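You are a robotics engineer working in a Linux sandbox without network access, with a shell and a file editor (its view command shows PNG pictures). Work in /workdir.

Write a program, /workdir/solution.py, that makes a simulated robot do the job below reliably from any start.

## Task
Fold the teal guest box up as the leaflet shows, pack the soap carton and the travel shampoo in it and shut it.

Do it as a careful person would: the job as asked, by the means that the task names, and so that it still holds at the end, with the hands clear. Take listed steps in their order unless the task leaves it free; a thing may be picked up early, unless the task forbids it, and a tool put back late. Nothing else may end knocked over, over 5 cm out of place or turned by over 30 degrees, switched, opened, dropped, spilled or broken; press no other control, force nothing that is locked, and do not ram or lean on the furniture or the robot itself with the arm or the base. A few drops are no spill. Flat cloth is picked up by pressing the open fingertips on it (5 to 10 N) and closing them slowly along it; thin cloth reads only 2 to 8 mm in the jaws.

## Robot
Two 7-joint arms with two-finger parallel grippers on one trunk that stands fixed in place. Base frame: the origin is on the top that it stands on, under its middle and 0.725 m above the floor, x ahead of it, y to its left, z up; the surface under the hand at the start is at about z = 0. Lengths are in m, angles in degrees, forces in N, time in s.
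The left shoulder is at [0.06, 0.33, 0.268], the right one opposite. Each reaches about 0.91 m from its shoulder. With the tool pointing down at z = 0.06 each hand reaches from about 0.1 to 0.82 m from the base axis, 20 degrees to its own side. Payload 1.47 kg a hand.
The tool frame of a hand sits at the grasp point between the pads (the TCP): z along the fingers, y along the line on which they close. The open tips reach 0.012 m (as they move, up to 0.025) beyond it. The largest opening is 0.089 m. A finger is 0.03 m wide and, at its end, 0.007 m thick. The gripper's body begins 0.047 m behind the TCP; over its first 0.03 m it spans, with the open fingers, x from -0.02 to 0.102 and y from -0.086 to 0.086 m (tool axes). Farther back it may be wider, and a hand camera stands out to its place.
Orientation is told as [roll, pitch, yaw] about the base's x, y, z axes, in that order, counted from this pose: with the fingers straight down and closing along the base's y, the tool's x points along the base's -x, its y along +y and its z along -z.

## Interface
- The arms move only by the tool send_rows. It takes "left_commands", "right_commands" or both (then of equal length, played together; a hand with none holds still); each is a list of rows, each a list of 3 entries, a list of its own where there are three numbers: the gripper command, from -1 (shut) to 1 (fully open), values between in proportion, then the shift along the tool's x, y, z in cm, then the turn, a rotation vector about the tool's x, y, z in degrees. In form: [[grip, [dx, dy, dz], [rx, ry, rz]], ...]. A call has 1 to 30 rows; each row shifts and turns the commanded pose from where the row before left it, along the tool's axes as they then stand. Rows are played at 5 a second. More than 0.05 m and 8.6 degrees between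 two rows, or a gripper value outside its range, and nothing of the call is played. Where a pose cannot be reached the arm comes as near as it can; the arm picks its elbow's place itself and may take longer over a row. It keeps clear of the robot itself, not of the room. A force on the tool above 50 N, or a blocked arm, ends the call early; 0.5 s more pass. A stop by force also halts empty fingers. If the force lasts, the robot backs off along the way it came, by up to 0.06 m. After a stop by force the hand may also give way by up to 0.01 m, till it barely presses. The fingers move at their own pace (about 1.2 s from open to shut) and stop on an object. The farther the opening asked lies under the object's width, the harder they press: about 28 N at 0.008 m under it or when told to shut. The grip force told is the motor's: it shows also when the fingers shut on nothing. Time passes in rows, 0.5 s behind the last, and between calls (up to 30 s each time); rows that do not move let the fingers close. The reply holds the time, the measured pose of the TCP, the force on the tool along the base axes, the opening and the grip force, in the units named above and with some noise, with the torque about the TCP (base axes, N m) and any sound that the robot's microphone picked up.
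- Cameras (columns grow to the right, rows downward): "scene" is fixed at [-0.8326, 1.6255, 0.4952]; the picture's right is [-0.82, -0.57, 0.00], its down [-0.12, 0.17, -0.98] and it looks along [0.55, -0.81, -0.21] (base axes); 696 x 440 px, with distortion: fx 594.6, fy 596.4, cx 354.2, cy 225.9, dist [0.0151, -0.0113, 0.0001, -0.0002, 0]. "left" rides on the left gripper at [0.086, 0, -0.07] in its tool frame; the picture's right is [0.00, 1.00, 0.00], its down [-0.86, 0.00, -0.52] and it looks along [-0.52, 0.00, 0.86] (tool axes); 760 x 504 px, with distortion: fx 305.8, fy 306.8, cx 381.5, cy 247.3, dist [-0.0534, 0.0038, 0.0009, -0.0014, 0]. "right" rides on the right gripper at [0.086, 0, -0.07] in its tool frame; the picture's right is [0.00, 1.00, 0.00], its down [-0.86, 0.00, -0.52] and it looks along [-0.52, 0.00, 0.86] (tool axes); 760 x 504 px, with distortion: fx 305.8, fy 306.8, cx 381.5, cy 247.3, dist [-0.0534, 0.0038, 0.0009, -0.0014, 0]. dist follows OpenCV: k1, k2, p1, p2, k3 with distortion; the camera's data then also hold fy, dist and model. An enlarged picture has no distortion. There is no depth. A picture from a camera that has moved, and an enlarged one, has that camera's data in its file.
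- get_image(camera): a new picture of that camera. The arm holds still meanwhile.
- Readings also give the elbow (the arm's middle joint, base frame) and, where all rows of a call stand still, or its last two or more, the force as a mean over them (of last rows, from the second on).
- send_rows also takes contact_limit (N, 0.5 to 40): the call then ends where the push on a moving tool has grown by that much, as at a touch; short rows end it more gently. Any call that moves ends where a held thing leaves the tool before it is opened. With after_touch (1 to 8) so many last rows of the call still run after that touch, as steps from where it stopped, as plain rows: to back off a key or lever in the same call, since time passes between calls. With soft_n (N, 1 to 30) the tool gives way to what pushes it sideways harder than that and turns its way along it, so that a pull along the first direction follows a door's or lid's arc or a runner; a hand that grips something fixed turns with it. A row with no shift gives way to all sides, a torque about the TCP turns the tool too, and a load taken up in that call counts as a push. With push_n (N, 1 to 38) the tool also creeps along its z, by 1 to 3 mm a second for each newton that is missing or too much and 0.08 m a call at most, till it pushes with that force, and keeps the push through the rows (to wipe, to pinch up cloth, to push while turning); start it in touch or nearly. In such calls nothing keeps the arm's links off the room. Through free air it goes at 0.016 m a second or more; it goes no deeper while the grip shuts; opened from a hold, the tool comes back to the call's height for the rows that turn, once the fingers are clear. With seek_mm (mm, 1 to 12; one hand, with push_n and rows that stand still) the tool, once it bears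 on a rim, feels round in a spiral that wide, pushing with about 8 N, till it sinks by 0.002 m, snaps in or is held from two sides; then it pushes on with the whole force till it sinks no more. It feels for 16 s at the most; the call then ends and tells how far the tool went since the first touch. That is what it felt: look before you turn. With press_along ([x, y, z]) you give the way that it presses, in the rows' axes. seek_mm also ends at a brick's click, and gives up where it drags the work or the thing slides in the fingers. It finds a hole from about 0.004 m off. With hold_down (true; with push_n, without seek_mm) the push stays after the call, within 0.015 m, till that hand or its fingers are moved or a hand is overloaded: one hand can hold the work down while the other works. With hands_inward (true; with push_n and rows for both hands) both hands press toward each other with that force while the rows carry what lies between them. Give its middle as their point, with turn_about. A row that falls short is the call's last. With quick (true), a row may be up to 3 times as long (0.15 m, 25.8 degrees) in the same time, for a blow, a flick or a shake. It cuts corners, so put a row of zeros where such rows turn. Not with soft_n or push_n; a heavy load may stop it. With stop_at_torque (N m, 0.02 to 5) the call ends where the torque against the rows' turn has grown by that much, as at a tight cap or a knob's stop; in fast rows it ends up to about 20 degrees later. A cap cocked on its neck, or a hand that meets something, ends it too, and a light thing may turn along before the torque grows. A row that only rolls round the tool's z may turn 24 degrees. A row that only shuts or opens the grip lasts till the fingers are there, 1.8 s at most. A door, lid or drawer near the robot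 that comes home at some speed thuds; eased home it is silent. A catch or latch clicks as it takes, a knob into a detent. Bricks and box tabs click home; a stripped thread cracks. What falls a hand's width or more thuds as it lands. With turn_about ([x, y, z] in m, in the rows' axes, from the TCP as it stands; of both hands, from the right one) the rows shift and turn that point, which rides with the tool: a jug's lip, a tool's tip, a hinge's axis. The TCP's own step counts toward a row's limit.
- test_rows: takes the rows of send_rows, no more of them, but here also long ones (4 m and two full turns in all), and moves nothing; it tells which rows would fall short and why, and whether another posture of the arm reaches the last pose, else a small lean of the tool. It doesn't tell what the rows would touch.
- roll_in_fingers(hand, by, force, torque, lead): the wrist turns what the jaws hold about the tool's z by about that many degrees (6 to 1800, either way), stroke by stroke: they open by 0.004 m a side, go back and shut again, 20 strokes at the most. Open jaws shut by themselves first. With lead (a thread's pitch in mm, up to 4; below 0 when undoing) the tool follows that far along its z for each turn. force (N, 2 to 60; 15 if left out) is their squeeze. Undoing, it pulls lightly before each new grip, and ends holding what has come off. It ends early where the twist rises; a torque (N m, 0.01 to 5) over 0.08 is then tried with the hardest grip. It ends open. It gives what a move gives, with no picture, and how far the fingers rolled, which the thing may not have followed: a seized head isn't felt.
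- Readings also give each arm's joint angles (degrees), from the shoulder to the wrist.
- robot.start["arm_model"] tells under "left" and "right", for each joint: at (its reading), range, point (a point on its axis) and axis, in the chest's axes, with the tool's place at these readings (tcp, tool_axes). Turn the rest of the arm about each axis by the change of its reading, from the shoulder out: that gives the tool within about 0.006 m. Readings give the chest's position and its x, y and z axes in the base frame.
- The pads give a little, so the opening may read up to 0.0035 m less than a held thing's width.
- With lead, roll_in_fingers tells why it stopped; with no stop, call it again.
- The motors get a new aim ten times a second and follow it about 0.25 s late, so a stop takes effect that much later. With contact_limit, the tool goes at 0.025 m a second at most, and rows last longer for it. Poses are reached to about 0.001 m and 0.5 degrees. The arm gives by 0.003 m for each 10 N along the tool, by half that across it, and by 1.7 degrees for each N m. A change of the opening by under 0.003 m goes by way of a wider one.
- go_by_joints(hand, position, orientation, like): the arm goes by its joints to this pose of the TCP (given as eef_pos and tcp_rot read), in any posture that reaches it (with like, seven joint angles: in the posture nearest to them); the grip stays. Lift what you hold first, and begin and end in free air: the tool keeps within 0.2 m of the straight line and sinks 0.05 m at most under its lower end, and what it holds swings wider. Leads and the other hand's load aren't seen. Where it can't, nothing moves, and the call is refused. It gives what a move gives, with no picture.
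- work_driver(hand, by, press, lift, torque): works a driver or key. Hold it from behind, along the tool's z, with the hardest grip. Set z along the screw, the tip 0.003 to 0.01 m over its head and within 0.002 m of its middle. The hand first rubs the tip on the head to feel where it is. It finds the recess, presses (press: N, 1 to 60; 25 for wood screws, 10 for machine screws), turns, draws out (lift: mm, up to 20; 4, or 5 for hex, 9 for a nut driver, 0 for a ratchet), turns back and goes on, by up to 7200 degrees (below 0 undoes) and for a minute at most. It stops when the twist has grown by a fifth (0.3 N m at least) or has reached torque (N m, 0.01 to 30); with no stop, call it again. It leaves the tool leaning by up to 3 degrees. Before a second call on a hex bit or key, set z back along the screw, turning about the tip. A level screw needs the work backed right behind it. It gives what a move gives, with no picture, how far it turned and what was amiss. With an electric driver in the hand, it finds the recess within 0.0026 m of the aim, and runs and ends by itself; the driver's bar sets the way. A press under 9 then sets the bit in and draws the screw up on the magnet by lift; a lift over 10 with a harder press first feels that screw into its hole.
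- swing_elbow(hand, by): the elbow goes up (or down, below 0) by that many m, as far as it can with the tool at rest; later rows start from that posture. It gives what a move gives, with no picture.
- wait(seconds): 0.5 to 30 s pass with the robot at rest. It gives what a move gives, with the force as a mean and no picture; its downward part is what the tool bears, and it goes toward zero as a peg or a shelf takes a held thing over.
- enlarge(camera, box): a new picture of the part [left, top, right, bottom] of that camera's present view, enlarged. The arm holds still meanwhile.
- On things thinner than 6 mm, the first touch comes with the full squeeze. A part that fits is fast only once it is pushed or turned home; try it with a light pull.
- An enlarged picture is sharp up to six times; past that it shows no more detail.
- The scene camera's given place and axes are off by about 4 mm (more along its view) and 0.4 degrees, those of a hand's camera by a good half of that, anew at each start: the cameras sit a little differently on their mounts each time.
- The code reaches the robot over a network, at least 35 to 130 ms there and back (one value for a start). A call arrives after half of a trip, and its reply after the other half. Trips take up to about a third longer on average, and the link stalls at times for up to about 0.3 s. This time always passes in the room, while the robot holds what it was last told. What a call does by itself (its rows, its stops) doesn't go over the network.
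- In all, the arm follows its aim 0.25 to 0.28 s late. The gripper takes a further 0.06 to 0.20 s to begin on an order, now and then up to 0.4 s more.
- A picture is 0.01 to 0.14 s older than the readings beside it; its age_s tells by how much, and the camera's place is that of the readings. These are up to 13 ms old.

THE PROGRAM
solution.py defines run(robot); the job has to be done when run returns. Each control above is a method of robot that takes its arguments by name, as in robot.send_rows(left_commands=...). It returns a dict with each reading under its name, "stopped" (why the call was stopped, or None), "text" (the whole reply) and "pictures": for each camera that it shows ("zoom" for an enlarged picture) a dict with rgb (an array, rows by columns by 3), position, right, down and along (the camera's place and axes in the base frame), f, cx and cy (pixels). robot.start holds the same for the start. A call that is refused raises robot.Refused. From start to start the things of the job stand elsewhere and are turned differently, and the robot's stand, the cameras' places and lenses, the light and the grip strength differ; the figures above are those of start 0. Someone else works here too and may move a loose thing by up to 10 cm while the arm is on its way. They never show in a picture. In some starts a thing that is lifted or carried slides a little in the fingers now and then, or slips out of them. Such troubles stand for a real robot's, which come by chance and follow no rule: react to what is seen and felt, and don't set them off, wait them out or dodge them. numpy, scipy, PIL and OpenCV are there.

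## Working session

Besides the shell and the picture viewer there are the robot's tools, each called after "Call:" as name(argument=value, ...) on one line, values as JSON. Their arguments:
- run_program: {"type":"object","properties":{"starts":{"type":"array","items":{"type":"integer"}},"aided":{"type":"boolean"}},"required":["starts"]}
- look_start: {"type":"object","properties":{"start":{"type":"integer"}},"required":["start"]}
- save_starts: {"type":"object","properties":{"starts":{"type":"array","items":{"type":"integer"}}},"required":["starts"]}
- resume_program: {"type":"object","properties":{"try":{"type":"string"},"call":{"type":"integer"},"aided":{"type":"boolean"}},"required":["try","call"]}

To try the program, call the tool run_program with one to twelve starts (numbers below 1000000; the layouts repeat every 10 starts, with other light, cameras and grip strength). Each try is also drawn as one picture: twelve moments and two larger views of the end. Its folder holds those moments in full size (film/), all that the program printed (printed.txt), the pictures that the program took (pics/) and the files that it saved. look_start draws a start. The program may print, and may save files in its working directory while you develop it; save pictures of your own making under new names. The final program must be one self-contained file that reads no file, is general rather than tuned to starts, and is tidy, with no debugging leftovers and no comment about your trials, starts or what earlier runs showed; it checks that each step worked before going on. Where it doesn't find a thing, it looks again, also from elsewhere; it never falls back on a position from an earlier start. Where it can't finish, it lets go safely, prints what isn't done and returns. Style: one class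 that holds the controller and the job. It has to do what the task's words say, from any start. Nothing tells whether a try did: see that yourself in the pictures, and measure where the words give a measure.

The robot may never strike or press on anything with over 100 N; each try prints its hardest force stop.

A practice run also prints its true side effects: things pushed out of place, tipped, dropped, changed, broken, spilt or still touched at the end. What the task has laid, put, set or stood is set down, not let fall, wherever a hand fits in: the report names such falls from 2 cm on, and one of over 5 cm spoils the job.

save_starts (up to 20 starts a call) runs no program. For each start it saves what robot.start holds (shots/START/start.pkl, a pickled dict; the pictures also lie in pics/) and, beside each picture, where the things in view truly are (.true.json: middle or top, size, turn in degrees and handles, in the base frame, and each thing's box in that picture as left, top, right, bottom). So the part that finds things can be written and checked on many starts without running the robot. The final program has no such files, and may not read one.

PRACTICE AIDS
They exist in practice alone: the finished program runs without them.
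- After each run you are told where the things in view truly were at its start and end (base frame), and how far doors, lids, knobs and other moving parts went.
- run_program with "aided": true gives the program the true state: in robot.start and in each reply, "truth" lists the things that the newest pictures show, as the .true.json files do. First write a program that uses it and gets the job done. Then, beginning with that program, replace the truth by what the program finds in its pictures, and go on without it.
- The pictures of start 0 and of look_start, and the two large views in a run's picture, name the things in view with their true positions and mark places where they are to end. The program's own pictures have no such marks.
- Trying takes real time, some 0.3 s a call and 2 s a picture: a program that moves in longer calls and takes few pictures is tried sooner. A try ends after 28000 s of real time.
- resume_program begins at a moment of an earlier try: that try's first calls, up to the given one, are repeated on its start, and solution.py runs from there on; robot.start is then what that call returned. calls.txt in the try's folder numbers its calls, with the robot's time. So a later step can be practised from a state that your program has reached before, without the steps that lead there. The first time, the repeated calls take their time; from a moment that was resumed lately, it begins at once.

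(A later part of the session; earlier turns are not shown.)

```bash
cd /workdir; wc -l dev/src/*.py; cat dev/src/00_head.py dev/src/10_arms.py
```

```text
  151 dev/src/00_head.py
  353 dev/src/10_arms.py
   51 dev/src/20_card.py
   36 dev/src/30_look.py
  317 dev/src/40_flat.py
   94 dev/src/50_walls.py
  111 dev/src/60_items.py
  124 dev/src/70_lid.py
   32 dev/src/80_job.py
   70 dev/src/90_dbg.py
 1339 total
"""Folds the teal guest box from its flat blank, packs soap and shampoo, and shuts it.

World lengths are in metres. Places on the box are in millimetres in the box's own frame:
u to its right, v towards the lid, z up, from the middle of its floor.
"""
import re
from collections import namedtuple

import cv2
import numpy as np
from scipy.optimize import least_squares
from scipy.spatial.transform import Rotation

HANDS = ("left", "right")
SIDE = {"left": 1, "right": -1}
OTHER = {"left": "right", "right": "left"}
X, Y, Z = np.eye(3)
OPEN = 0.089
FINGER = 0.03               # a finger's width
ROW_TIME = 0.2
FRONT_LIMIT = 0.37          # the blank stays behind this x: the leaflet or the table's edge is there
DRAG_FOLLOWS = 0.68         # the share of a dragging stroke that the blank follows
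PRELOAD = 0.0025
FLAT_WORK, FRONT_WORK, BOX_WORK = 0.19, 0.26, 0.29      # x of the box's middle at three stages of the job
# Card springs back: how far each kind of flap is creased, and the angles between which it has to rest then.
CREASES = {"front": (166, 80, 100), "front ear": (168, 80, 100), "back ear": (161, 83, 100),
           "inner": (97, 40, 70), "wing": (166, 84, 105)}
HELD = 10                   # the lid leans this far from upright while its wings are creased
CLOSING = (0.27, 0.11, 86)  # to be shut, the box stands at this x and y and is turned this far, its front to one hand
AJAR = 58                   # the lid leans this far from upright while its tuck flap is bent in
ITEMS = {"soap": (0.082, 0.052, 0.024), "shampoo": (0.103, 0.042, 0.022)}
ELBOW_ROOM = 0.425          # the elbows stay this near the middle: a wall may stand beside an arm
MOST_SWING = 44             # the arm does not keep its elbow swung farther than this
HAND_OUTLINE = np.array([(x, side * y, z) for side in (1, 0, -1) for x, y, z in (
    (0.015, 0.055, 0.012), (-0.015, 0.055, 0.012), (0.02, 0.086, -0.05), (-0.02, 0.086, -0.05), (0.11, 0.025, -0.08),
    (-0.058, 0.022, -0.1), (0.03, 0.03, -0.2), (-0.03, 0.03, -0.2))])
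POLE = (np.array([0.0, 0.0, 0.1]), np.array([-0.1, 0.0, 0.7]))

# A hand's state: the point midway between the fingertips, the tool's axes, and the opening.
Pose = namedtuple("Pose", "tip axes gap")


# A panel of the flat blank: what it hangs on, a point of that crease, the way out from it, its outline.
Panel = namedtuple("Panel", "parent crease out outline")
CARD = 1.9
HALF_U, HALF_V, WALL, EAR = 90.6, 58.3, 58.3, 54.5


def draw_blank():
    def both_sides(half):
        return half + [(-u, v) for u, v in half[::-1]]

    notch = [(10.5 * np.cos(a), -117 + 10.5 * np.sin(a)) for a in (1.3, 0.8, 0.4, 0.0)]
    corner = [(58 + 20 * np.cos(a), 264 + 20 * np.sin(a)) for a in np.linspace(0, np.pi / 2, 5)]
    blank = {
        "floor": Panel(None, (0, 0), (0, 1), both_sides([(90.6, -58.3), (90.6, 58.3)])),
        "front": Panel("floor", (0, -58.3), (0, -1), both_sides(notch + [(88.5, -117), (88.5, -58.3)])),
        "back": Panel("floor", (0, 58.3), (0, 1), both_sides([(88.5, 58.3), (88.5, 116.3)])),
        "lid": Panel("back", (0, 116.3), (0, 1), both_sides([(82.5, 116.3), (82.5, 231)])),
        "tuck": Panel("lid", (0, 231), (0, 1), both_sides([(78, 231)] + corner)),
    }
    ear = [(88.5, 60.5), (138, 61), (143, 65), (143, 98.5), (118, 112.5), (88.5, 114.5)]
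    wing = [(82.5, 119.5), (92, 121), (101, 126), (110, 134), (122, 151), (132, 168), (132, 209), (82.5, 227)]
    for side in (1, -1):
        for name, parent, crease, outline in (
                ("front ear", "front", (88.5, -82), [(u, -v) for u, v in ear]),
                ("back ear", "back", (88.5, 82), ear),
                ("outer", "floor", (90.6, 0), [(90.6, -59.5), (148.9, -59.5), (148.9, 59.5), (90.6, 59.5)]),
                ("rim", ("outer", side), (148.9, 0), [(148.9, -59.5), (153.6, -56), (153.6, 56), (148.9, 59.5)]),
                ("inner", ("rim", side), (153.6, 0), [(153.6, -56), (210.5, -53), (210.5, 53), (153.6, 56)]),
                ("wing", "lid", (82.5, 185), wing)):
            blank[name, side] = Panel(parent, (side * crease[0], crease[1]), (side, 0),
                                      [(side * u, v) for u, v in outline][::side])
    return {name: Panel(p.parent, np.r_[p.crease, CARD / 2], np.r_[p.out, 0.0],
                        np.c_[p.outline, np.full(len(p.outline), CARD / 2)]) for name, p in blank.items()}


BLANK = draw_blank()


class Failed(Exception):
    """A step did not work and may be tried again."""


class GiveUp(Exception):
    """A step did not work, even when tried again."""


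def turn(axis, degrees):
    axis = np.asarray(axis, float)
    return Rotation.from_rotvec(axis / np.linalg.norm(axis) * np.radians(degrees)).as_matrix()


def unit(vector):
    return np.asarray(vector, float) / np.linalg.norm(vector)


def heading(vector):
    return np.degrees(np.arctan2(vector[1], vector[0]))


def wrap(degrees):
    return (degrees + 180.0) % 360.0 - 180.0


def cosd(degrees):
    return np.cos(np.radians(degrees))


def sind(degrees):
    return np.sin(np.radians(degrees))


def tool(camera, fingers=-Z):
    """Tool axes with the fingers pointing along `fingers` and the camera on the side `camera`."""
    z = unit(fingers)
    x = unit(camera - z * np.dot(camera, z))
    return np.column_stack([x, np.cross(z, x), z])


def finger_length(gap):
    """How far the fingertips reach beyond the TCP; they swing forward as they shut."""
    return np.sqrt(0.0546 ** 2 - (gap / 2 - 0.0089) ** 2) - 0.0293


def tcp_of(pose):
    return pose.tip - pose.axes[:, 2] * finger_length(pose.gap)


def lifted(pose, height):
    return pose._replace(tip=pose.tip + Z * height)


def drawn_back(pose, distance):
    return pose._replace(tip=pose.tip - pose.axes[:, 2] * distance)


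def stand_off(normal):
    """How far (mm) the axis of shut fingers is from a card that they touch; `normal` is in the tool's x, y."""
    x, y = np.abs(normal)
    return CARD / 2 + max(15 * x + 4 * y, 6 * x + 12.5 * y)


def kind(name):
    return name if isinstance(name, str) else name[0]


def springs_back_to(degrees):
    return 0.6 * (degrees - 12)


class Job:
    def __init__(self, robot):
        self.robot = robot
        self.reply = robot.start
        self.arm_model = robot.start["arm_model"]
        self.chest = np.array(robot.start["chest position"])
        self.aim = {hand: self.measured(hand) for hand in HANDS}
        self.room = {hand: max(ELBOW_ROOM, SIDE[hand] * self.aim[hand].tip[1]) for hand in HANDS}
        self.work_y = 0.025 * np.sign(self.room["left"] - self.room["right"])
        self.roomy_side = 1 if self.work_y >= 0 else -1
        for hand in HANDS:
            self.room[hand] += max(0.0, self.crowding(hand, self.joints(hand))[0])
        self.centre, self.axes = None, None
        self.folds = dict.fromkeys(BLANK, 0.0)
        self.items, self.no_good = {}, []
        self.holder, self.clicks, self.locked = None, 0, []
        self.dbg_init()  #dbg

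    # ------------------------------------------------------------------ readings

    def measured(self, hand, gap=None):
        gap = self.width(hand) if gap is None else gap
        axes = Rotation.from_euler("xyz", self.reply[hand + "_tcp_rot"], degrees=True).as_matrix() @ tool(-X)
        return Pose(np.array(self.reply[hand + "_eef_pos"]) + axes[:, 2] * finger_length(gap), axes, gap)

    def width(self, hand):
        return float(np.clip(self.reply[hand + "_gripper_width"], 0.0, OPEN))

    def force(self, hand):
        return np.array(self.reply[hand + "_ft_force"])

    def joints(self, hand):
        return np.array(self.reply[hand + "_joint angles"], float)

    def resync(self, hand):
        """After a touch the commanded pose is known only roughly, till the next move by joints."""
        self.aim[hand] = self.measured(hand, self.aim[hand].gap)

    # ------------------------------------------------------------------ the arms' postures

    def shoulder(self, hand):
        return self.chest + self.arm_model[hand]["point"][0]

    def chain(self, hand, joints):
        """TCP, tool axes, and a point and the direction of each joint's axis."""
        model = self.arm_model[hand]
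        own_axes = np.array(model["axis"]) / np.linalg.norm(model["axis"], axis=1)[:, None]
        steps = Rotation.from_rotvec(own_axes * np.radians(joints - np.array(model["at"]))[:, None]).as_matrix()
        frame, origin, points, axes = np.eye(3), self.chest, [], []
        for point, axis, step in zip(np.array(model["point"]), own_axes, steps):
            points.append(origin + frame @ point)
            axes.append(frame @ axis)
            origin, frame = origin + frame @ (point - step @ point), frame @ step
        return origin + frame @ model["tcp"], frame @ np.array(model["tool_axes"]).T, np.array(points), np.array(axes)

    def crowding(self, hand, joints):
        """By how much (m) the arm reaches towards a wall, the camera pole or a joint's end."""
        tcp, _, points, axes = self.chain(hand, joints)
        room = max(self.room[hand], SIDE[hand] * tcp[1])
        across = abs(axes[3][1])
        elbow = SIDE[hand] * points[3][1] + 0.1 * across + 0.05 * np.sqrt(1.0 - min(across, 1.0) ** 2)
        upper_arm = SIDE[hand] * (0.25 * points[1][1] + 0.75 * points[2][1]) + 0.05
        limbs = np.array([points[2], points[3], (points[3] + points[4]) / 2, points[4]]) - POLE[0]
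        along = unit(POLE[1] - POLE[0])
        from_pole = np.linalg.norm(limbs - np.outer(limbs @ along, along), axis=1)
        low, high = np.array(self.arm_model[hand]["range"]).T
        ends = (np.maximum(low - joints, joints - high) + 4.0) * 0.002
        behind = -0.1 - 0.8 * max(points[3][2] - 0.35, 0.0) - points[3][0]
        line = unit(points[5] - points[1])
        sideways = unit(np.cross(Z, line)) @ unit(np.cross(np.cross(line, points[3] - points[1]), line))
        swung = 0.3 * (abs(sideways) - sind(MOST_SWING))
        folded = 0.205 - np.linalg.norm((points[6] - points[0])[:2])
        twisted = 0.0003 * (abs(joints[2]) - 90)
        return np.r_[elbow - room, upper_arm - room, behind, swung, [0.11, 0.14, 0.09, 0.09] - from_pole, folded, twisted, ends]

    def solve(self, hand, joints, pose, steps, aside=None):
        """The posture at `pose` that takes the least motion, or has the elbow `aside` m out of the arm's plane."""
        for _ in range(steps):
            tcp, frame, points, axes = self.chain(hand, joints)
            error = np.r_[tcp_of(pose) - tcp, Rotation.from_matrix(pose.axes @ frame.T).as_rotvec()]
            jacobian = np.vstack([np.cross(axes, tcp - points).T, axes.T])
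            if aside is not None:
                inward = SIDE[hand] * unit(np.cross(points[5] - points[1], Z))
                error = np.r_[error, aside - inward @ (points[3] - points[1])]
                jacobian = np.vstack([jacobian, np.cross(axes, points[3] - points) @ inward * (np.arange(7) < 3)])
            step = np.degrees(jacobian.T @ np.linalg.solve(jacobian @ jacobian.T + 1e-5 * np.eye(len(error)), error))
            joints = joints + step * min(1.0, 25 / np.abs(step).max(initial=1e-9))
        return joints

    def worst_crowding(self, hand, joints, poses):
        """The most that the arm is crowded as rows lead it through the poses."""
        worst = -1.0
        for pose in poses:
            joints = self.solve(hand, joints, pose, 2)
            worst = max(worst, self.crowding(hand, joints).max())
        missed = np.linalg.norm(self.chain(hand, joints)[0] - tcp_of(poses[-1]))
        return worst if missed < 0.003 else worst + 1.0

    def wrist_angle(self, hand, pose):
        """The camera's bearing from the arm's own plane; the wrist cannot turn through 180 degrees."""
        upright = Rotation.align_vectors([-Z], [pose.axes[:, 2]])[0].as_matrix() @ pose.axes
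        return wrap(heading(upright[:, 0]) - heading(pose.tip - self.shoulder(hand)))

    def best_posture(self, hand, poses):
        """The crowding, and an elbow-up posture at the first pose swung as far as all the poses need."""
        bearing = -SIDE[hand] * heading(poses[0].tip - self.shoulder(hand))
        seed = np.array([bearing, -10.0, 0.0, 140.0, 0.0, 50.0, SIDE[hand] * self.wrist_angle(hand, poses[0])])
        upright, found = self.solve(hand, seed, poses[0], 10, 0.0), []
        for offsets in ((0.0, 0.03, 0.06, 0.09, 0.12, 0.15, 0.18), (-0.04, -0.08, -0.12)):
            joints = upright
            for aside in offsets:
                joints = self.solve(hand, joints, poses[0], 6, aside)
                if abs(joints[2]) > 90:
                    joints = joints * [1, -1, 1, 1, 1, 1, 1] + [180, 0, 180, 0, 0, 0, 0]
                joints[::2] = wrap(joints[::2])
                found.append((self.worst_crowding(hand, joints, poses), joints))
                if found[-1][0] < -0.005:
                    return found[-1]
        return min(found, key=lambda option: option[0])

    # ------------------------------------------------------------------ moving

    @staticmethod
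    def row(last, pose):
        shift = 100 * last.axes.T @ (tcp_of(pose) - tcp_of(last))
        twist = Rotation.from_matrix(last.axes.T @ pose.axes).as_rotvec(degrees=True)
        return [float(np.clip(2 * pose.gap / OPEN - 1, -1, 1)), shift.tolist(), twist.tolist()]

    def play(self, paths, resumes=4, **options):
        """Plays {hand: [Pose, ...]}, a row for each pose. Returns why it stopped, or None.

        It goes on after a stop that is no obstacle: card leaving the fingers, or a jolt on the holding hand.
        """
        count = max(len(path) for path in paths.values())
        paths = {hand: list(path) + [path[-1]] * (count - len(path)) for hand, path in paths.items()}
        if self.holder in paths:
            self.holder = None
        for first in range(0, count, 30):
            commands = {}
            for hand, path in paths.items():
                poses = [self.aim[hand]] + path[first:first + 30]
                commands[hand + "_commands"] = [self.row(*pair) for pair in zip(poses, poses[1:])]
                self.aim[hand] = poses[-1]
            self.reply = self.robot.send_rows(**commands, **options)
            self.dbg_row(paths, options)  #dbg
            self.clicks += sum(line.count("click") for line in self.reply["text"].splitlines() if "heard" in line)
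            stopped = self.reply["stopped"]
            if not stopped:
                continue
            jolted, at_row = f"({self.holder} hand)" in stopped, re.search(r"row (\d+)", stopped)
            if resumes and at_row and (jolted or "left the tool" in stopped):
                row = first + int(at_row[1]) - 1
                self.aim.update({hand: self.measured(hand, path[row].gap) for hand, path in paths.items()})
                if jolted:
                    self.resync(self.holder)
                    self.press_on(self.holder)
                return self.play({hand: self.line(self.aim[hand], [path[row]], 0.04) + path[row + 1:]
                                  for hand, path in paths.items()}, resumes - 1, **options)
            for hand in paths:
                self.resync(hand)
            return stopped
        return None

    @staticmethod
    def line(start, goals, speed=0.2, spin=40.0):
        """Rows along straight lines from `start` through the poses `goals`."""
        path = []
        for goal in goals:
            twist = Rotation.from_matrix(start.axes.T @ goal.axes).as_rotvec()
            angle = np.linalg.norm(twist)
            length = np.linalg.norm(goal.tip - start.tip)
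            swing = length + 0.025 * angle + abs(finger_length(goal.gap) - finger_length(start.gap))
            time = max(length / speed, swing / 0.24, np.degrees(angle) / spin, abs(goal.gap - start.gap) / 0.07)
            count = max(1, int(np.ceil(time / ROW_TIME - 1e-6)))
            for share in np.arange(1, count + 1) / count:
                path.append(Pose(start.tip + (goal.tip - start.tip) * share,
                                 start.axes @ Rotation.from_rotvec(twist * share).as_matrix(),
                                 start.gap + (goal.gap - start.gap) * share))
            start = goal
        return path

    def move(self, hand, *goals, speed=0.2, spin=40.0, **options):
        return self.play({hand: self.line(self.aim[hand], goals, speed, spin)}, **options)

    def shifted(self, hand, by):
        return self.aim[hand]._replace(tip=self.aim[hand].tip + by)

    def set_gap(self, hand, gap):
        """Opens or shuts the fingers with their tips staying at their height."""
        goal = self.aim[hand]._replace(gap=gap)
        return self.play({hand: self.line(self.aim[hand], [goal]) + [goal] * 2})

    def rise(self, hand, height):
        """Lifts the fingertips straight up to at least `height`."""
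        if self.aim[hand].tip[2] < height - 0.002:
            self.move(hand, self.shifted(hand, Z * (height - self.aim[hand].tip[2])))
        self.true_up(hand)

    def true_up(self, hand):
        """In free air: takes out what touches and rows that fell short have left of an error."""
        aim, now = self.aim[hand], self.measured(hand, self.aim[hand].gap)
        twist = Rotation.from_matrix(aim.axes.T @ now.axes).magnitude()
        if np.linalg.norm(aim.tip - now.tip) + 0.05 * twist > 0.0018:
            self.by_joints(hand, aim, self.joints(hand))

    def at_arms_length(self, hand, pose, least):
        outward = (pose.tip - self.shoulder(hand)) * [1, 1, 0]
        return pose._replace(tip=pose.tip + unit(outward) * max(0.0, least - np.linalg.norm(outward)))

    def level_path(self, hand, goal):
        """Rows to `goal` that pass round the arm's own base and turn the wrist the way it can go."""
        start, shoulder = self.aim[hand], self.shoulder(hand)
        wrist = [self.wrist_angle(hand, pose) for pose in (start, goal)]
        bearing = [heading(pose.tip - shoulder) for pose in (start, goal)]
        reach = [np.linalg.norm((pose.tip - shoulder)[:2]) for pose in (start, goal)]
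        yaw = wrist[1] - wrist[0] + bearing[1] - bearing[0]
        lean = Rotation.from_matrix(start.axes.T @ turn(Z, -yaw) @ goal.axes).as_rotvec()
        stages = []
        for share in np.linspace(0, 1, 2 + int(max(abs(yaw), 3 * abs(bearing[1] - bearing[0])) / 40))[1:]:
            axes = turn(Z, yaw * share) @ start.axes @ Rotation.from_rotvec(lean * share).as_matrix()
            stage = Pose(start.tip + (goal.tip - start.tip) * share, axes, goal.gap)
            stages.append(self.at_arms_length(hand, stage, min(0.26, *reach)))
        return self.line(start._replace(gap=goal.gap), stages)

    def by_joints(self, hand, pose, posture):
        """Goes to the pose in the posture nearest to `posture`. False if the arm finds no way."""
        orientation = Rotation.from_matrix(pose.axes @ tool(-X).T).as_euler("xyz", degrees=True)
        try:
            self.reply = self.robot.go_by_joints(hand=hand, position=tcp_of(pose).tolist(),
                                                 orientation=orientation.tolist(), like=posture.tolist())
        except self.robot.Refused:
            self.log('   <refused', hand, pose.tip, str(__import__('sys').exc_info()[1])[:200])  #dbg
            return False
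        self.aim[hand], self.holder = pose, None if self.holder == hand else self.holder
        self.dbg_row({hand: [pose]}, {"joints": posture.round()})  #dbg
        return True

    def joint_route(self, hand, across, posture):
        """Stations on or above the rows `across`, with postures, between which the arm sags and swings out least."""
        routes, now = [], self.joints(hand)
        allowed = max(0.0, *(self.crowding(hand, joints).max() for joints in (now, posture)))
        for count, anew in ((1, False), (2, False), (2, True), (3, False), (3, True), (5, False), (5, True)):
            stations = [self.at_arms_length(hand, lifted(across[max(len(across) * k // count - 1, 0)], 0.01), 0.265)
                        for k in range(1, count)]
            postures = [self.best_posture(hand, [station])[1] if anew else
                        self.solve(hand, now + (posture - now) * (k + 1) / count, station, 6)
                        for k, station in enumerate(stations)] + [posture]
            passed = [first + share * (second - first) for first, second in zip([now] + postures, postures)
                      for share in (0.25, 0.5, 0.75, 1.0)]
            lowest = min(self.chain(hand, joints)[0][2] for joints in passed)
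            sag = min(tcp_of(self.aim[hand])[2], tcp_of(across[-1])[2]) - lowest
            trouble = max(sag - 0.008, max(self.crowding(hand, joints).max() for joints in passed) - allowed - 0.006)
            routes.append((max(trouble, 0.0) + 0.001 * count, sag, list(zip(stations + across[-1:], postures))))
            if trouble < 0.002:
                break
        self.log('   <route', hand, [round(float(route[0]), 3) for route in routes])  #dbg
        return min(routes, key=lambda route: route[0])[1:]

    def travel(self, hand, goal, height, then=()):
        """Up to `height`, across, and down to `goal`, in a posture that also suits the poses `then`."""
        self.rise(hand, height)
        above = goal._replace(tip=np.r_[goal.tip[:2], max(height, goal.tip[2])])
        across = self.level_path(hand, above)
        down = self.line(above, [goal]) if above.tip[2] > goal.tip[2] else []
        last = then[-1] if then else goal
        ahead = down + self.line(goal, [*then, last._replace(tip=np.r_[last.tip[:2], max(height, 0.1, last.tip[2])])])
        if self.worst_crowding(hand, self.joints(hand), across + ahead) < 0.002:
            stopped = self.play({hand: across + down})
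        else:
            if abs(self.aim[hand].gap - goal.gap) > 0.001:
                self.play({hand: self.line(self.aim[hand], [self.aim[hand]._replace(gap=goal.gap)])})
            posture = self.best_posture(hand, [above] + ahead)[1]
            sag, route = self.joint_route(hand, across, posture)
            if sag > 0.02 and height < 0.15:
                return self.travel(hand, goal, height + max(sag, 0.04), then)
            arrived = [self.by_joints(hand, *station) for station in route][-1]
            if not arrived:
                detour = Pose(np.array([0.29, SIDE[hand] * 0.3, max(0.2, height)]), tool(X), goal.gap)
                self.by_joints(hand, detour, self.best_posture(hand, [detour])[1])
                if not self.by_joints(hand, above, posture):
                    raise Failed(f"the {hand} arm finds no way")
            stopped = self.reply["stopped"] or (self.play({hand: down}) if down else None)
        if stopped or np.linalg.norm(self.measured(hand, goal.gap).tip - goal.tip) > 0.006:
            self.resync(hand)
            raise Failed(f"the {hand} arm did not get where it was sent")

    def reachable(self, hand, pose):
        """Asks the robot whether some posture of the arm reaches the pose."""
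        text = self.robot.test_rows(**{hand + "_commands": [self.row(self.aim[hand], pose)]})["text"]
        self.log('   <test', hand, pose.tip.round(3), text[:260])  #dbg
        return "fall short" not in text or "another posture" in text

    def park(self, hand, y=0.25):
        side = SIDE[hand]
        camera = side * Y if y < 0.3 else X
        self.travel(hand, Pose(np.array([0.29, side * y, 0.12]), tool(camera), self.aim[hand].gap), 0.1)

    def touch_down(self, hand, floor=-0.003, speed=0.015):
        """Lowers the hand gently till it touches, but no lower than `floor`. True at a touch."""
        last = self.aim[hand]
        stopped = self.move(hand, self.shifted(hand, Z * (floor - last.tip[2])), speed=speed, contact_limit=3)
        self.aim[hand] = last._replace(tip=np.r_[last.tip[:2], self.aim[hand].tip[2]])
        return bool(stopped)

    def press_against(self, hand, direction, most, force=6.0):
        """Steps along the table till an edge pushes back with `force`. False if none does within `most`."""
        gone, table = 0.0, self.measured(hand).tip[2]
        while gone < most:
            bearing, risen = max(self.force(hand)[2], 0.0), self.measured(hand).tip[2] - table
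            missing = force + np.dot(self.force(hand), direction) + 0.5 * bearing
            if missing < 0 and risen < 0.0006:
                return True
            step = np.clip(missing * 0.0004, 0.0006 * (missing > 0), 0.0025)
            sink = min(risen, 0.001) if risen >= 0.0006 else -0.0003 * max(bearing - 3.5, 0.0)
            self.play({hand: [self.shifted(hand, direction * step - Z * sink)] * 3})
            gone += max(step, 0.001)
        return missing < 2

    def hold_down(self, hand, point, axes):
        """Pins the card to the table with shut fingers; the push stays till the hand is moved."""
        self.travel(hand, Pose(point + Z * 0.008, axes, 0.0), 0.09)
        self.touch_down(hand)
        self.press_on(hand)

    def press_on(self, hand):
        self.move(hand, self.shifted(hand, -Z * 0.0003 * max(12 - self.force(hand)[2], 0)), speed=0.008)
        for _ in range(3):
            if not self.play({hand: [self.aim[hand]] * 5}, push_n=18, hold_down=True):
                break
        self.resync(hand)
        self.holder = hand

    def ease(self, hand, points):
        """How far (m) points lie inside the part of the table where an upright hand works easily."""
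        points = np.asarray(points)[..., :2]
        own, other = (np.linalg.norm(points - self.shoulder(h)[:2], axis=-1) for h in (hand, OTHER[hand]))
        nearest = 0.25 if self.room[hand] < 0.55 else 0.22
        return np.minimum.reduce([own - nearest, 0.6 - own, other - 0.22, np.linalg.norm(points, axis=-1) - 0.14,
                                  points[..., 0] - 0.11, 0.33 - points[..., 0]])

    def body_clearance(self, pose):
        """How far (m) a hand stays from the arms' bases and the camera pole."""
        outline = tcp_of(pose) + HAND_OUTLINE @ pose.axes.T
        bases = [np.linalg.norm((outline - self.shoulder(hand))[:, :2], axis=1).min() - 0.065 for hand in HANDS]
        return min(*bases, np.linalg.norm(outline[:, :2] - [0.015, 0.0], axis=1).min() - 0.05)

    def make_room(self, hand, *points):
        """Parks the other hand if it is near the way of this one to the points."""
        side, other = SIDE[hand], self.aim[OTHER[hand]].tip
        farthest = max(-side * point[1] for point in points)
        if other[0] > 0.1 and -side * other[1] < min(farthest + 0.17, 0.34):
            self.park(OTHER[hand], 0.25 if farthest < 0.08 else 0.345)
```

```bash
cd /workdir; cat dev/src/20_card.py dev/src/30_look.py dev/src/40_flat.py
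```

```text
    # ------------------------------------------------------------------ the box's shape

    def at(self, u, v, z=0.0):
        return self.centre + self.axes @ np.array([u, v, z]) / 1000

    def set_frame(self, centre, yaw):
        self.centre, self.axes = np.array([centre[0], centre[1], 0.0]), turn(Z, yaw)

    def placements(self, folds):
        """For each panel, the turn and the shift that take it from the flat blank to its folded place."""
        placed = {None: (np.eye(3), np.zeros(3))}
        for name, panel in BLANK.items():
            frame, origin = placed[panel.parent]
            step = turn(np.cross(panel.out, Z), folds[name])
            placed[name] = frame @ step, origin + frame @ (panel.crease - step @ panel.crease)
        return placed

    def corners(self):
        """All corners of all panels, in metres from the box's middle along its own axes."""
        placed = self.placements(self.folds)
        return np.vstack([panel.outline @ placed[name][0].T + placed[name][1] for name, panel in BLANK.items()]) / 1000

    def swung(self, pose, name, degrees):
        """A pose carried along by a panel as it folds on by `degrees`."""
        frame, origin = self.placements(self.folds)[BLANK[name].parent]
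        pivot = self.at(*(frame @ BLANK[name].crease + origin))
        step = turn(self.axes @ frame @ np.cross(BLANK[name].out, Z), degrees)
        return Pose(pivot + step @ (pose.tip - pivot), step @ pose.axes, pose.gap)

    def on_panel(self, name, point, axes=np.eye(3), folds=None):
        """A pose given on the flat blank, where its panel takes it; `folds` overrides some angles."""
        frame, origin = self.placements({**self.folds, **(folds or {})})[name]
        return Pose(self.at(*(frame @ point + origin)), self.axes @ frame @ axes, 0.0)

    def lies_flat(self, name):
        return name is None or (self.folds[name] < 5 and self.lies_flat(BLANK[name].parent))

    def on_flat_card(self, points):
        """Whether each point lies well inside the big panels that are flat on the table."""
        u, v, _ = (1000 * (points - self.centre) @ self.axes).T
        nearest = -90 if self.lies_flat("front") else -35
        inside = (abs(u) < 65) & (v > nearest) & (v < 255)
        for side in (1, -1):
            if self.lies_flat(("inner", side)):
                inside |= (side * u > 0) & (side * u < 185) & (abs(v) < 35)
        return inside

    def flat_spots(self):
        spots = np.array([self.at(u, v, CARD) for u in range(-180, 181, 20) for v in range(-85, 251, 15)])
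        return spots[self.on_flat_card(spots)]

    # ------------------------------------------------------------------ looking

    def check_box(self, hand):
        """Looks at the box just before touching it, and gives the step up if it has been moved."""
        before = [self.at(u, v) for u in (-150, 150) for v in (-100, 100)]
        self.look(hand)
        after = [self.at(u, v) for u in (-150, 150) for v in (-100, 100)]
        if np.linalg.norm(np.subtract(after, before), axis=1).max() > 0.015:
            raise Failed("the box is not where it was")

    def check_item(self, hand, name):
        centre, yaw = self.items[name]
        self.look(hand)
        turned = wrap(2 * (self.items[name][1] - yaw)) / 2
        self.items[name] = self.items[name][0], yaw + turned
        if np.linalg.norm(self.items[name][0] - centre) > 0.025 or abs(turned) > 15:
            raise Failed(f"the {name} is not where it was")

    def overview(self, hand):
        pose = Pose(np.array([0.31, self.centre[1], 0.25]), tool(X), OPEN)
        self.make_room(hand, pose.tip)
        self.travel(hand, pose, 0.25)
        self.look(hand)

    def survey(self):
        for place, camera in (((0.3, 0.16, 0.24), lambda side: X), ((0.29, 0.14, 0.21), lambda side: side * Y)):
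            for hand in sorted(HANDS, key=lambda hand: SIDE[hand] * self.aim[hand].tip[1]):
                pose = Pose(np.array(place) * [1, SIDE[hand], 1], tool(camera(SIDE[hand])), OPEN)
                self.travel(hand, pose, self.aim[hand].tip[2])
            for hand in HANDS:
                self.look(hand)
        for hand in HANDS:
            if self.room[hand] > 0.6:
                self.travel(hand, Pose(np.array([0.29, SIDE[hand] * 0.48, 0.26]), tool(X), OPEN), 0.26)
                self.look(hand)

    # ------------------------------------------------------------------ creasing the flat blank

    def drag(self, shift):
        """One stroke with open fingertips pressed on the blank, which follows them only part of the way."""
        spots, plans = self.flat_spots(), []
        for share in (1.0, 0.7, 0.4):
            stroke = share * unit(shift) * min(np.linalg.norm(shift) / DRAG_FOLLOWS, 0.17)
            for hand in HANDS:
                axes = tool(SIDE[hand] * Y + X)
                stays_on = np.all([self.on_flat_card(spots + slip * stroke + across * axes[:, 1])
                                   for slip in (0, 1 - DRAG_FOLLOWS) for across in (-0.04, 0.04)], axis=0)
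                ease = np.minimum(self.ease(hand, spots), self.ease(hand, spots + stroke))
                off_middle = np.linalg.norm(spots - self.at(0, 50), axis=1)
                merit = np.minimum(ease, 0.01) + 0.02 * share - 0.03 * off_middle + stays_on
                plans.append((merit.max(), hand, Pose(spots[merit.argmax()] + Z * 0.01, axes, OPEN), stroke))
        _, hand, start, stroke = max(plans, key=lambda plan: plan[0])
        self.make_room(hand, start.tip, start.tip + stroke)
        self.travel(hand, lifted(start, 0.09), 0.08, then=[start, start._replace(tip=start.tip + stroke)])
        self.check_box(hand)
        self.move(hand, start)
        self.touch_down(hand)
        self.move(hand, self.shifted(hand, -Z * 0.005), self.shifted(hand, stroke - Z * 0.005), speed=0.025)
        self.centre = self.centre + DRAG_FOLLOWS * stroke
        self.rise(hand, 0.1)
        self.look(hand)

    def crease(self, name):
        """A point under the crease of a flap that lies on the table, the way out, and the flap's length."""
        panel = BLANK[name]
        out = self.axes @ panel.out
        beside_notch = (-20 if out[1] > 0 else 20) * (name == "front")
        return (self.at(panel.crease[0] + beside_notch, panel.crease[1]), out,
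                np.max((panel.outline - panel.crease) @ panel.out) / 1000)

    def levering_spots(self, name):
        """The hand that levers a flap up, where it starts, and the spots in line where the other may hold."""
        crease, out, length = self.crease(name)
        hand = "left" if out[1] > 0 else "right"
        behind = [0.205] if kind(name) == "inner" else [0.15, 0.11, 0.07]
        return hand, crease + out * (length + FINGER / 2 + 0.006), crease - np.outer(behind, out)

    def first_handle(self):
        """The flap that is easiest to raise as a handle, and the shift of the blank that this needs, if any."""
        steps = np.arange(-0.4, 0.401, 0.01)
        shifts = np.array([(x, y, 0.0) for x in steps for y in steps])
        lengths, plans = np.linalg.norm(shifts, axis=1), []
        front = self.centre[0] + (self.corners() @ self.axes.T)[:, 0].max()
        for name in ("front", ("back ear", 1), ("back ear", -1)):
            if name == "front" and abs(wrap(heading(self.axes[:, 0]) - 90)) > 75:
                continue
            hand, start, held = self.levering_spots(name)
            ease = np.minimum.reduce([self.ease(hand, start + shifts), self.ease(hand, self.crease(name)[0] + shifts),
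                                      self.ease(OTHER[hand], held[-1] + shifts),
                                      max(FRONT_LIMIT, front) - front - shifts[:, 0] + 0.01])
            merit = np.minimum(ease, 0.02) - 0.06 * lengths + 0.02 * (name == "front")
            near_enough = ease[lengths.argmin()] > min(ease[merit.argmax()] - 0.015, -0.003)
            plans.append((merit.max(), name, None if near_enough else shifts[merit.argmax()]))
        return max(plans, key=lambda plan: plan[0])[1:]

    def holding_spot(self, name):
        hand, _, held = self.levering_spots(name)
        held = held[self.on_flat_card(held)]
        return held[np.minimum(self.ease(OTHER[hand], held), 0.0).argmax()]

    def pin_for(self, name):
        holder, spot = OTHER[self.levering_spots(name)[0]], self.holding_spot(name)
        if self.holder != holder or np.linalg.norm(self.aim[holder].tip - spot) > 0.01:
            self.hold_down(holder, spot, tool(X if kind(name) == "inner" else SIDE[holder] * Y))

    def pusher_poses(self, name, places):
        """The pushing hand with its fingertips' inner edge at each (reach from the crease, height)."""
        crease, out, _ = self.crease(name)
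        hand, start, _ = self.levering_spots(name)
        along = np.cross(Z, out)
        away = along * np.sign(np.dot(along, start - self.shoulder(hand)))
        upright = turn(np.cross(Z, away), np.clip(-400 * self.ease(hand, start), 0, 12)) @ tool(out)
        holder, poses = np.dot(crease - self.holding_spot(name), out), []
        for reach, height in places:
            most = 28 if reach >= 0 else min(28, max(0, heading([-reach, height]) - 4))
            axes = turn(along, np.clip((0.13 - holder - reach - FINGER / 2) / 0.0017, 0, most)) @ upright
            poses.append(Pose(crease + out * reach + Z * height + axes[:, 0] * FINGER / 2, axes, 0.0))
        return poses

    def pushing_path(self, name, angle):
        """Where the pusher starts, and its way under a lifted flap and over with it to `angle`."""
        length = self.crease(name)[2]
        radius, half = length - 0.02, CARD / 2000
        angles = np.linspace(90, angle, 2 + int((angle - 90) / 10))
        poses = self.pusher_poses(name, [(length + 0.006, 0.006), (length * cosd(35), 0.012),
                                         (length * cosd(62), length * sind(62) - 0.009)]
                                  + [(radius * cosd(a) + half * sind(a), radius * sind(a) + half * (1 - cosd(a)))
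                                     for a in angles])
        if name == "front":
            aside = SIDE[self.levering_spots(name)[0]] * 0.098 * self.axes[:, 0]
            poses[4:] = [pose._replace(tip=pose.tip + aside) for pose in poses[4:]]
        return poses[0], poses[1:]

    def lever(self, hand, name):
        """Presses the fingertips against a flat flap's cut edge and swings it up by friction."""
        _, out, length = self.crease(name)
        self.touch_down(hand, floor=-0.002)
        if self.press_against(hand, -out, 0.022):
            radius = length - PRELOAD
            arc = self.pusher_poses(name, [(radius * cosd(a), radius * sind(a)) for a in np.r_[0:20:1.5, 20:65:3]])
            offset = self.aim[hand].tip - arc[0].tip
            self.play({hand: [pose._replace(tip=pose.tip + offset) for pose in arc[1:]]})
            self.move(hand, *self.pusher_poses(name, [(length * 0.8, length), (length + 0.01, length * 0.7)]), speed=0.1)
        self.rise(hand, 0.03)

    def fold_flap(self, name, angle):
        """Shut fingers lift a flap off the table, get under it and push it over; the other hand holds the blank."""
        hand, start, _ = self.levering_spots(name)
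        length = self.crease(name)[2]
        outside, over = self.pushing_path(name, angle)
        self.make_room(hand, start)
        self.travel(hand, lifted(outside, 0.07), 0.07, then=[outside, *over])
        self.check_box(hand)
        outside, over = self.pushing_path(name, angle)
        self.pin_for(name)
        self.move(hand, outside)
        if self.folds[name] < 12:
            self.lever(hand, name)
            self.move(hand, outside, speed=0.1)
        if not self.move(hand, *over, over[-1], over[-1], speed=0.05):
            self.peek('pushed', OTHER[hand])  #dbg
            self.move(hand, *over[-2:1:-1], speed=0.08)
        self.move(hand, *self.pusher_poses(name, [(length * 0.8, length * 0.8)]), lifted(outside, 0.07), speed=0.12)
        self.true_up(hand)
        self.folds[name] = springs_back_to(angle)
        self.look(hand)

    def crease_till_it_stays(self, name, fold):
        """Creases a flap with `fold(name, angle)`, a little farther each time, till it rests high enough."""
        angle, least, most = CREASES[kind(name)]

        def once():
            nonlocal angle
            fold(name, angle)
            if least - 20 < self.folds[name] < least:
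                angle = min(angle + (least + 4 - self.folds[name]) / 0.6, 178)

        self.repeat(once, lambda: self.folds[name] >= least, f"the {kind(name)} flap does not stay up", tries=5)

    def pinch(self, hand, pose, then=(), gap=0.05):
        """Comes down along the fingers over a standing flap and shuts on it."""
        above = Pose(pose.tip - pose.axes[:, 2] * 0.06, pose.axes, gap)
        self.travel(hand, above, max(0.08, above.tip[2]), then=[pose, *then])
        self.check_box(hand)
        self.move(hand, pose._replace(gap=gap), speed=0.1)
        self.grip_card(hand)

    def grip_card(self, hand):
        self.set_gap(hand, 0.0)
        if self.width(hand) < 0.0008:
            raise Failed("the fingers missed the card")
        if self.force(hand)[2] > 3:
            self.move(hand, self.shifted(hand, min(self.force(hand)[2] * 0.0003, 0.005) * Z))

    def let_go(self, hand, gap=0.035, flap=None):
        """Opens and draws back. An upright `flap` is first led back towards its resting angle."""
        if flap:
            self.move(hand, self.swung(self.aim[hand], flap, self.resting_lean(flap)), spin=25)
        self.set_gap(hand, gap)
        self.move(hand, self.shifted(hand, -self.aim[hand].axes[:, 2] * 0.06), speed=0.12)

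    def resting_lean(self, name):
        return np.clip(self.folds[name] - 90, -25, 0)

    def carried_poses(self, grasp, centre, yaw):
        """The hand's poses that slide the blank to a new place, keeping it behind the table's front."""
        corners, swing = self.corners(), wrap(yaw - heading(self.axes[:, 0]))
        tip, axes = self.axes.T @ (grasp.tip - self.centre), self.axes.T @ grasp.axes
        options = []
        for by in (swing, swing - 360 * np.sign(swing)):
            end = centre + turn(Z, yaw) @ tip
            poses = []
            for share in np.linspace(0, 1, 3 + int(abs(by) / 10))[1:]:
                frame = turn(Z, yaw - by * (1 - share))
                middle = (1 - share) * self.at(0, 70) + share * (centre + turn(Z, yaw) @ Y * 0.07)
                place = middle + frame @ (tip - Y * 0.07)
                place[0] -= max(0.0, place[0] + ((corners - tip) @ frame.T)[:, 0].max() - FRONT_LIMIT) * (share < 1)
                poses.append(Pose(place + Z * 0.001, frame @ axes, 0.0))
            options.append(poses[:-1] + [poses[-1]._replace(tip=end + Z * 0.001)])
        return options

    def handle_grasps(self, name):
        if name == "front":
            places, along = [self.at(u, -HALF_V, 29) for u in (-55, 0, 55)], self.axes[:, 0]
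        else:
            places, along = [self.at(name[1] * 88.5, 85, 25)], self.axes[:, 1]
        return [(hand, Pose(place, tool(camera), 0.0)) for hand in HANDS for place in places for camera in (along, -along)]

    def carry(self, name, x):
        """Takes a raised flap in the fingers and slides the blank by it to `x`, the lid towards the robot."""
        centre, plans = np.array([x, self.work_y, 0.0]), []
        for hand in HANDS:
            self.rise(hand, 0.08)
        for hand, grasp in self.handle_grasps(name):
            for poses in self.carried_poses(grasp, centre, 90):
                poses = [self.swung(grasp, name, self.resting_lean(name)), grasp] + poses
                merit = self.ease(hand, [pose.tip for pose in poses]).min()
                if merit > -0.05 and len(poses) < 26:
                    merit = min(merit, -self.best_posture(hand, poses)[0])
                else:
                    merit -= 1
                plans.append((min(merit, 0.01) - 0.0003 * len(poses), hand, poses))
        merit, hand, poses = max(plans, key=lambda plan: plan[0])
        self.log('   <carry', hand, merit, len(poses))  #dbg
        self.make_room(hand, *[pose.tip for pose in poses])
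        self.pinch(hand, poses[0], poses[1:], gap=0.06)
        raised = self.aim[hand].tip[2] - poses[0].tip[2]
        self.move(hand, *[lifted(pose, raised) for pose in poses[1:]], lifted(poses[-1], raised - 0.001), speed=0.08, spin=25)
        self.set_frame(centre, 90)
        self.let_go(hand, 0.05, name if name == "front" else None)
        self.look(hand)

    def stands_at(self, x, within=0.012):
        return (np.linalg.norm(self.centre[:2] - [x, self.work_y]) < within
                and abs(wrap(heading(self.axes[:, 0]) - 90)) < 300 * within)

    def raise_a_handle(self):
        """One step towards a creased front wall: drag the blank, raise a flap, or turn the blank by one."""
        for ear in (("back ear", 1), ("back ear", -1)):
            if self.folds[ear] > 40 and self.folds["front"] < 12 and not self.stands_at(FLAT_WORK, 0.025):
                return self.carry(ear, FLAT_WORK)
        name, shift = self.first_handle()
        if shift is not None and not self.stands_at(FLAT_WORK, 0.025):
            return self.drag(shift)
        if name == "front" or self.stands_at(FLAT_WORK, 0.025):
            return self.crease_till_it_stays("front", self.fold_flap)
        self.fold_flap(name, 108)

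    def crease_front_wall(self):
        self.repeat(self.raise_a_handle, lambda: self.folds["front"] >= CREASES["front"][1],
                    "the front wall could not be raised", tries=12)

    def bring_to(self, x):
        self.repeat(lambda: self.carry("front", x), lambda: self.stands_at(x), "the blank could not be slid into place")

    def front_grasp(self, side):
        return Pose(self.at(side * 60, -HALF_V, 29), tool(side * self.axes[:, 0]), 0.0)

    def sweep_front_ear(self, name, angle):
        """One hand holds the front wall upright while the other creases its ear right round against it."""
        side, poses = name[1], []
        hand, holder = HANDS[side < 0], HANDS[side > 0]
        upright, lean = self.front_grasp(-side), self.resting_lean("front")
        self.make_room(holder, upright.tip)
        self.pinch(holder, self.swung(upright, "front", lean), [upright])
        self.move(holder, self.swung(self.aim[holder], "front", -lean), spin=25)
        for reached in np.linspace(min(self.folds[name], 70) - 15, angle, 16):
            along, normal = np.array([cosd(reached), sind(reached)]), np.array([sind(reached), -cosd(reached)])
            u, v = np.array([88.5, -HALF_V]) + 27 * along + stand_off(normal) * normal
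            poses.append(Pose(self.at(side * u, v, 20), tool(side * self.axes[:, 0]), 0.0))
        back = [pose for pose in poses[-2::-1] if np.dot(pose.tip - self.at(side * 112, 0), side * self.axes[:, 0]) < 0]
        back.append(Pose(self.at(side * 128, -38, 20), poses[0].axes, 0.0))
        self.travel(hand, poses[0], 0.08, then=poses + back)
        self.move(hand, *poses[1:], speed=0.06)
        self.peek('swept', hand)  #dbg
        self.move(hand, *back, speed=0.06)
        self.rise(hand, 0.08)
        self.folds[name] = springs_back_to(angle)
        if self.folds["front ear", -side] > 60:
            self.move(holder, self.shifted(holder, X * (BOX_WORK - self.centre[0])), speed=0.06)
            self.centre[0] = BOX_WORK
        self.let_go(holder, 0.04, "front")
        self.look(holder)

    def crease_front_ears(self):
        self.bring_to(FRONT_WORK)
        for side in (1, -1):
            self.crease_till_it_stays(("front ear", side), self.sweep_front_ear)

    def inner_grasp(self, side, reach, outer, height, tilt=0.0, gap=0.0):
        """A pose along a standing inner wall, `height` above the point `reach` up the outer wall at the angle `outer`."""
        axes = turn(self.axes[:, 1], -side * tilt) @ tool(-self.axes[:, 1])
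        foot = self.at(side * (HALF_U + reach * cosd(outer)), 0, CARD / 2 + reach * sind(outer))
        return Pose(foot - axes[:, 2] * height / 1000, axes, gap)

    def crease_rim(self, side):
        """Raises a side flap, clamps its inner wall and the narrow rim together, and bends them down at the rim."""
        hand, top, loose = HANDS[side < 0], 89, 0.008
        top, loose = self.rim_plan  #dbg
        taking = [(72, 0, 14, 0, OPEN), (63, 0, 14, 0, 0.04), (63, 0, 14)]
        raising = [(62.7, outer, np.interp(outer, [5, 60], [14, 10.5])) for outer in np.linspace(5, top, 12)]
        clamping = [(62.7, top, 10.5, 0, loose)] * 2 + [(WALL, top, -4, 0, loose)] * 2 + [(WALL, top, -4)] * 4
        bending = [(WALL, top + (5 - top) * share, 5.5 * share - 4, 15 * share) for share in np.linspace(0, 1, 13)]
        leaving = [(WALL, 14, 1.5, 7), (WALL, 24, 1.5)] + [(WALL, 24, 1.5, 0, 0.05)] * 2 + [(WALL, 24, 80, 0, 0.05)]
        taking, raising, clamping, bending, leaving = ([self.inner_grasp(side, *station) for station in stations]
                                                       for stations in (taking, raising, clamping, bending, leaving))
        self.pin_for(("inner", side))
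        self.travel(hand, taking[0], 0.09, then=raising + bending)
        self.move(hand, *taking[1:], speed=0.05)
        self.grip_card(hand)
        self.move(hand, *raising, speed=0.04)
        self.peek('raised', hand)  #dbg
        if self.move(hand, *clamping, speed=0.03) or self.width(hand) > 0.005:
            self.set_gap(hand, 0.04)
            raise Failed("the fingers caught on the rim")
        self.peek('clamped', hand)  #dbg
        self.move(hand, *bending[1:], bending[-1], speed=0.03, spin=20)
        self.peek('bent', hand)  #dbg
        self.move(hand, *leaving, speed=0.06)
        self.folds.update({("outer", side): 25.0, ("rim", side): 48.0, ("inner", side): 17.0})
        self.look(hand)

    def side_angle(self, side):
        """The inner wall's angle to the table."""
        return sum(self.folds[part, side] for part in ("outer", "rim", "inner"))

    def crease_side_flaps(self):
        for side in (1, -1):
            for flap in ("back ear", "inner"):
                self.bring_to(BOX_WORK)
                self.crease_till_it_stays((flap, side), self.fold_flap)
            self.repeat(lambda: self.crease_rim(side), lambda: self.folds["outer", side] > 19 and self.side_angle(side) > 79,
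                        "a side wall's rim could not be creased")
```

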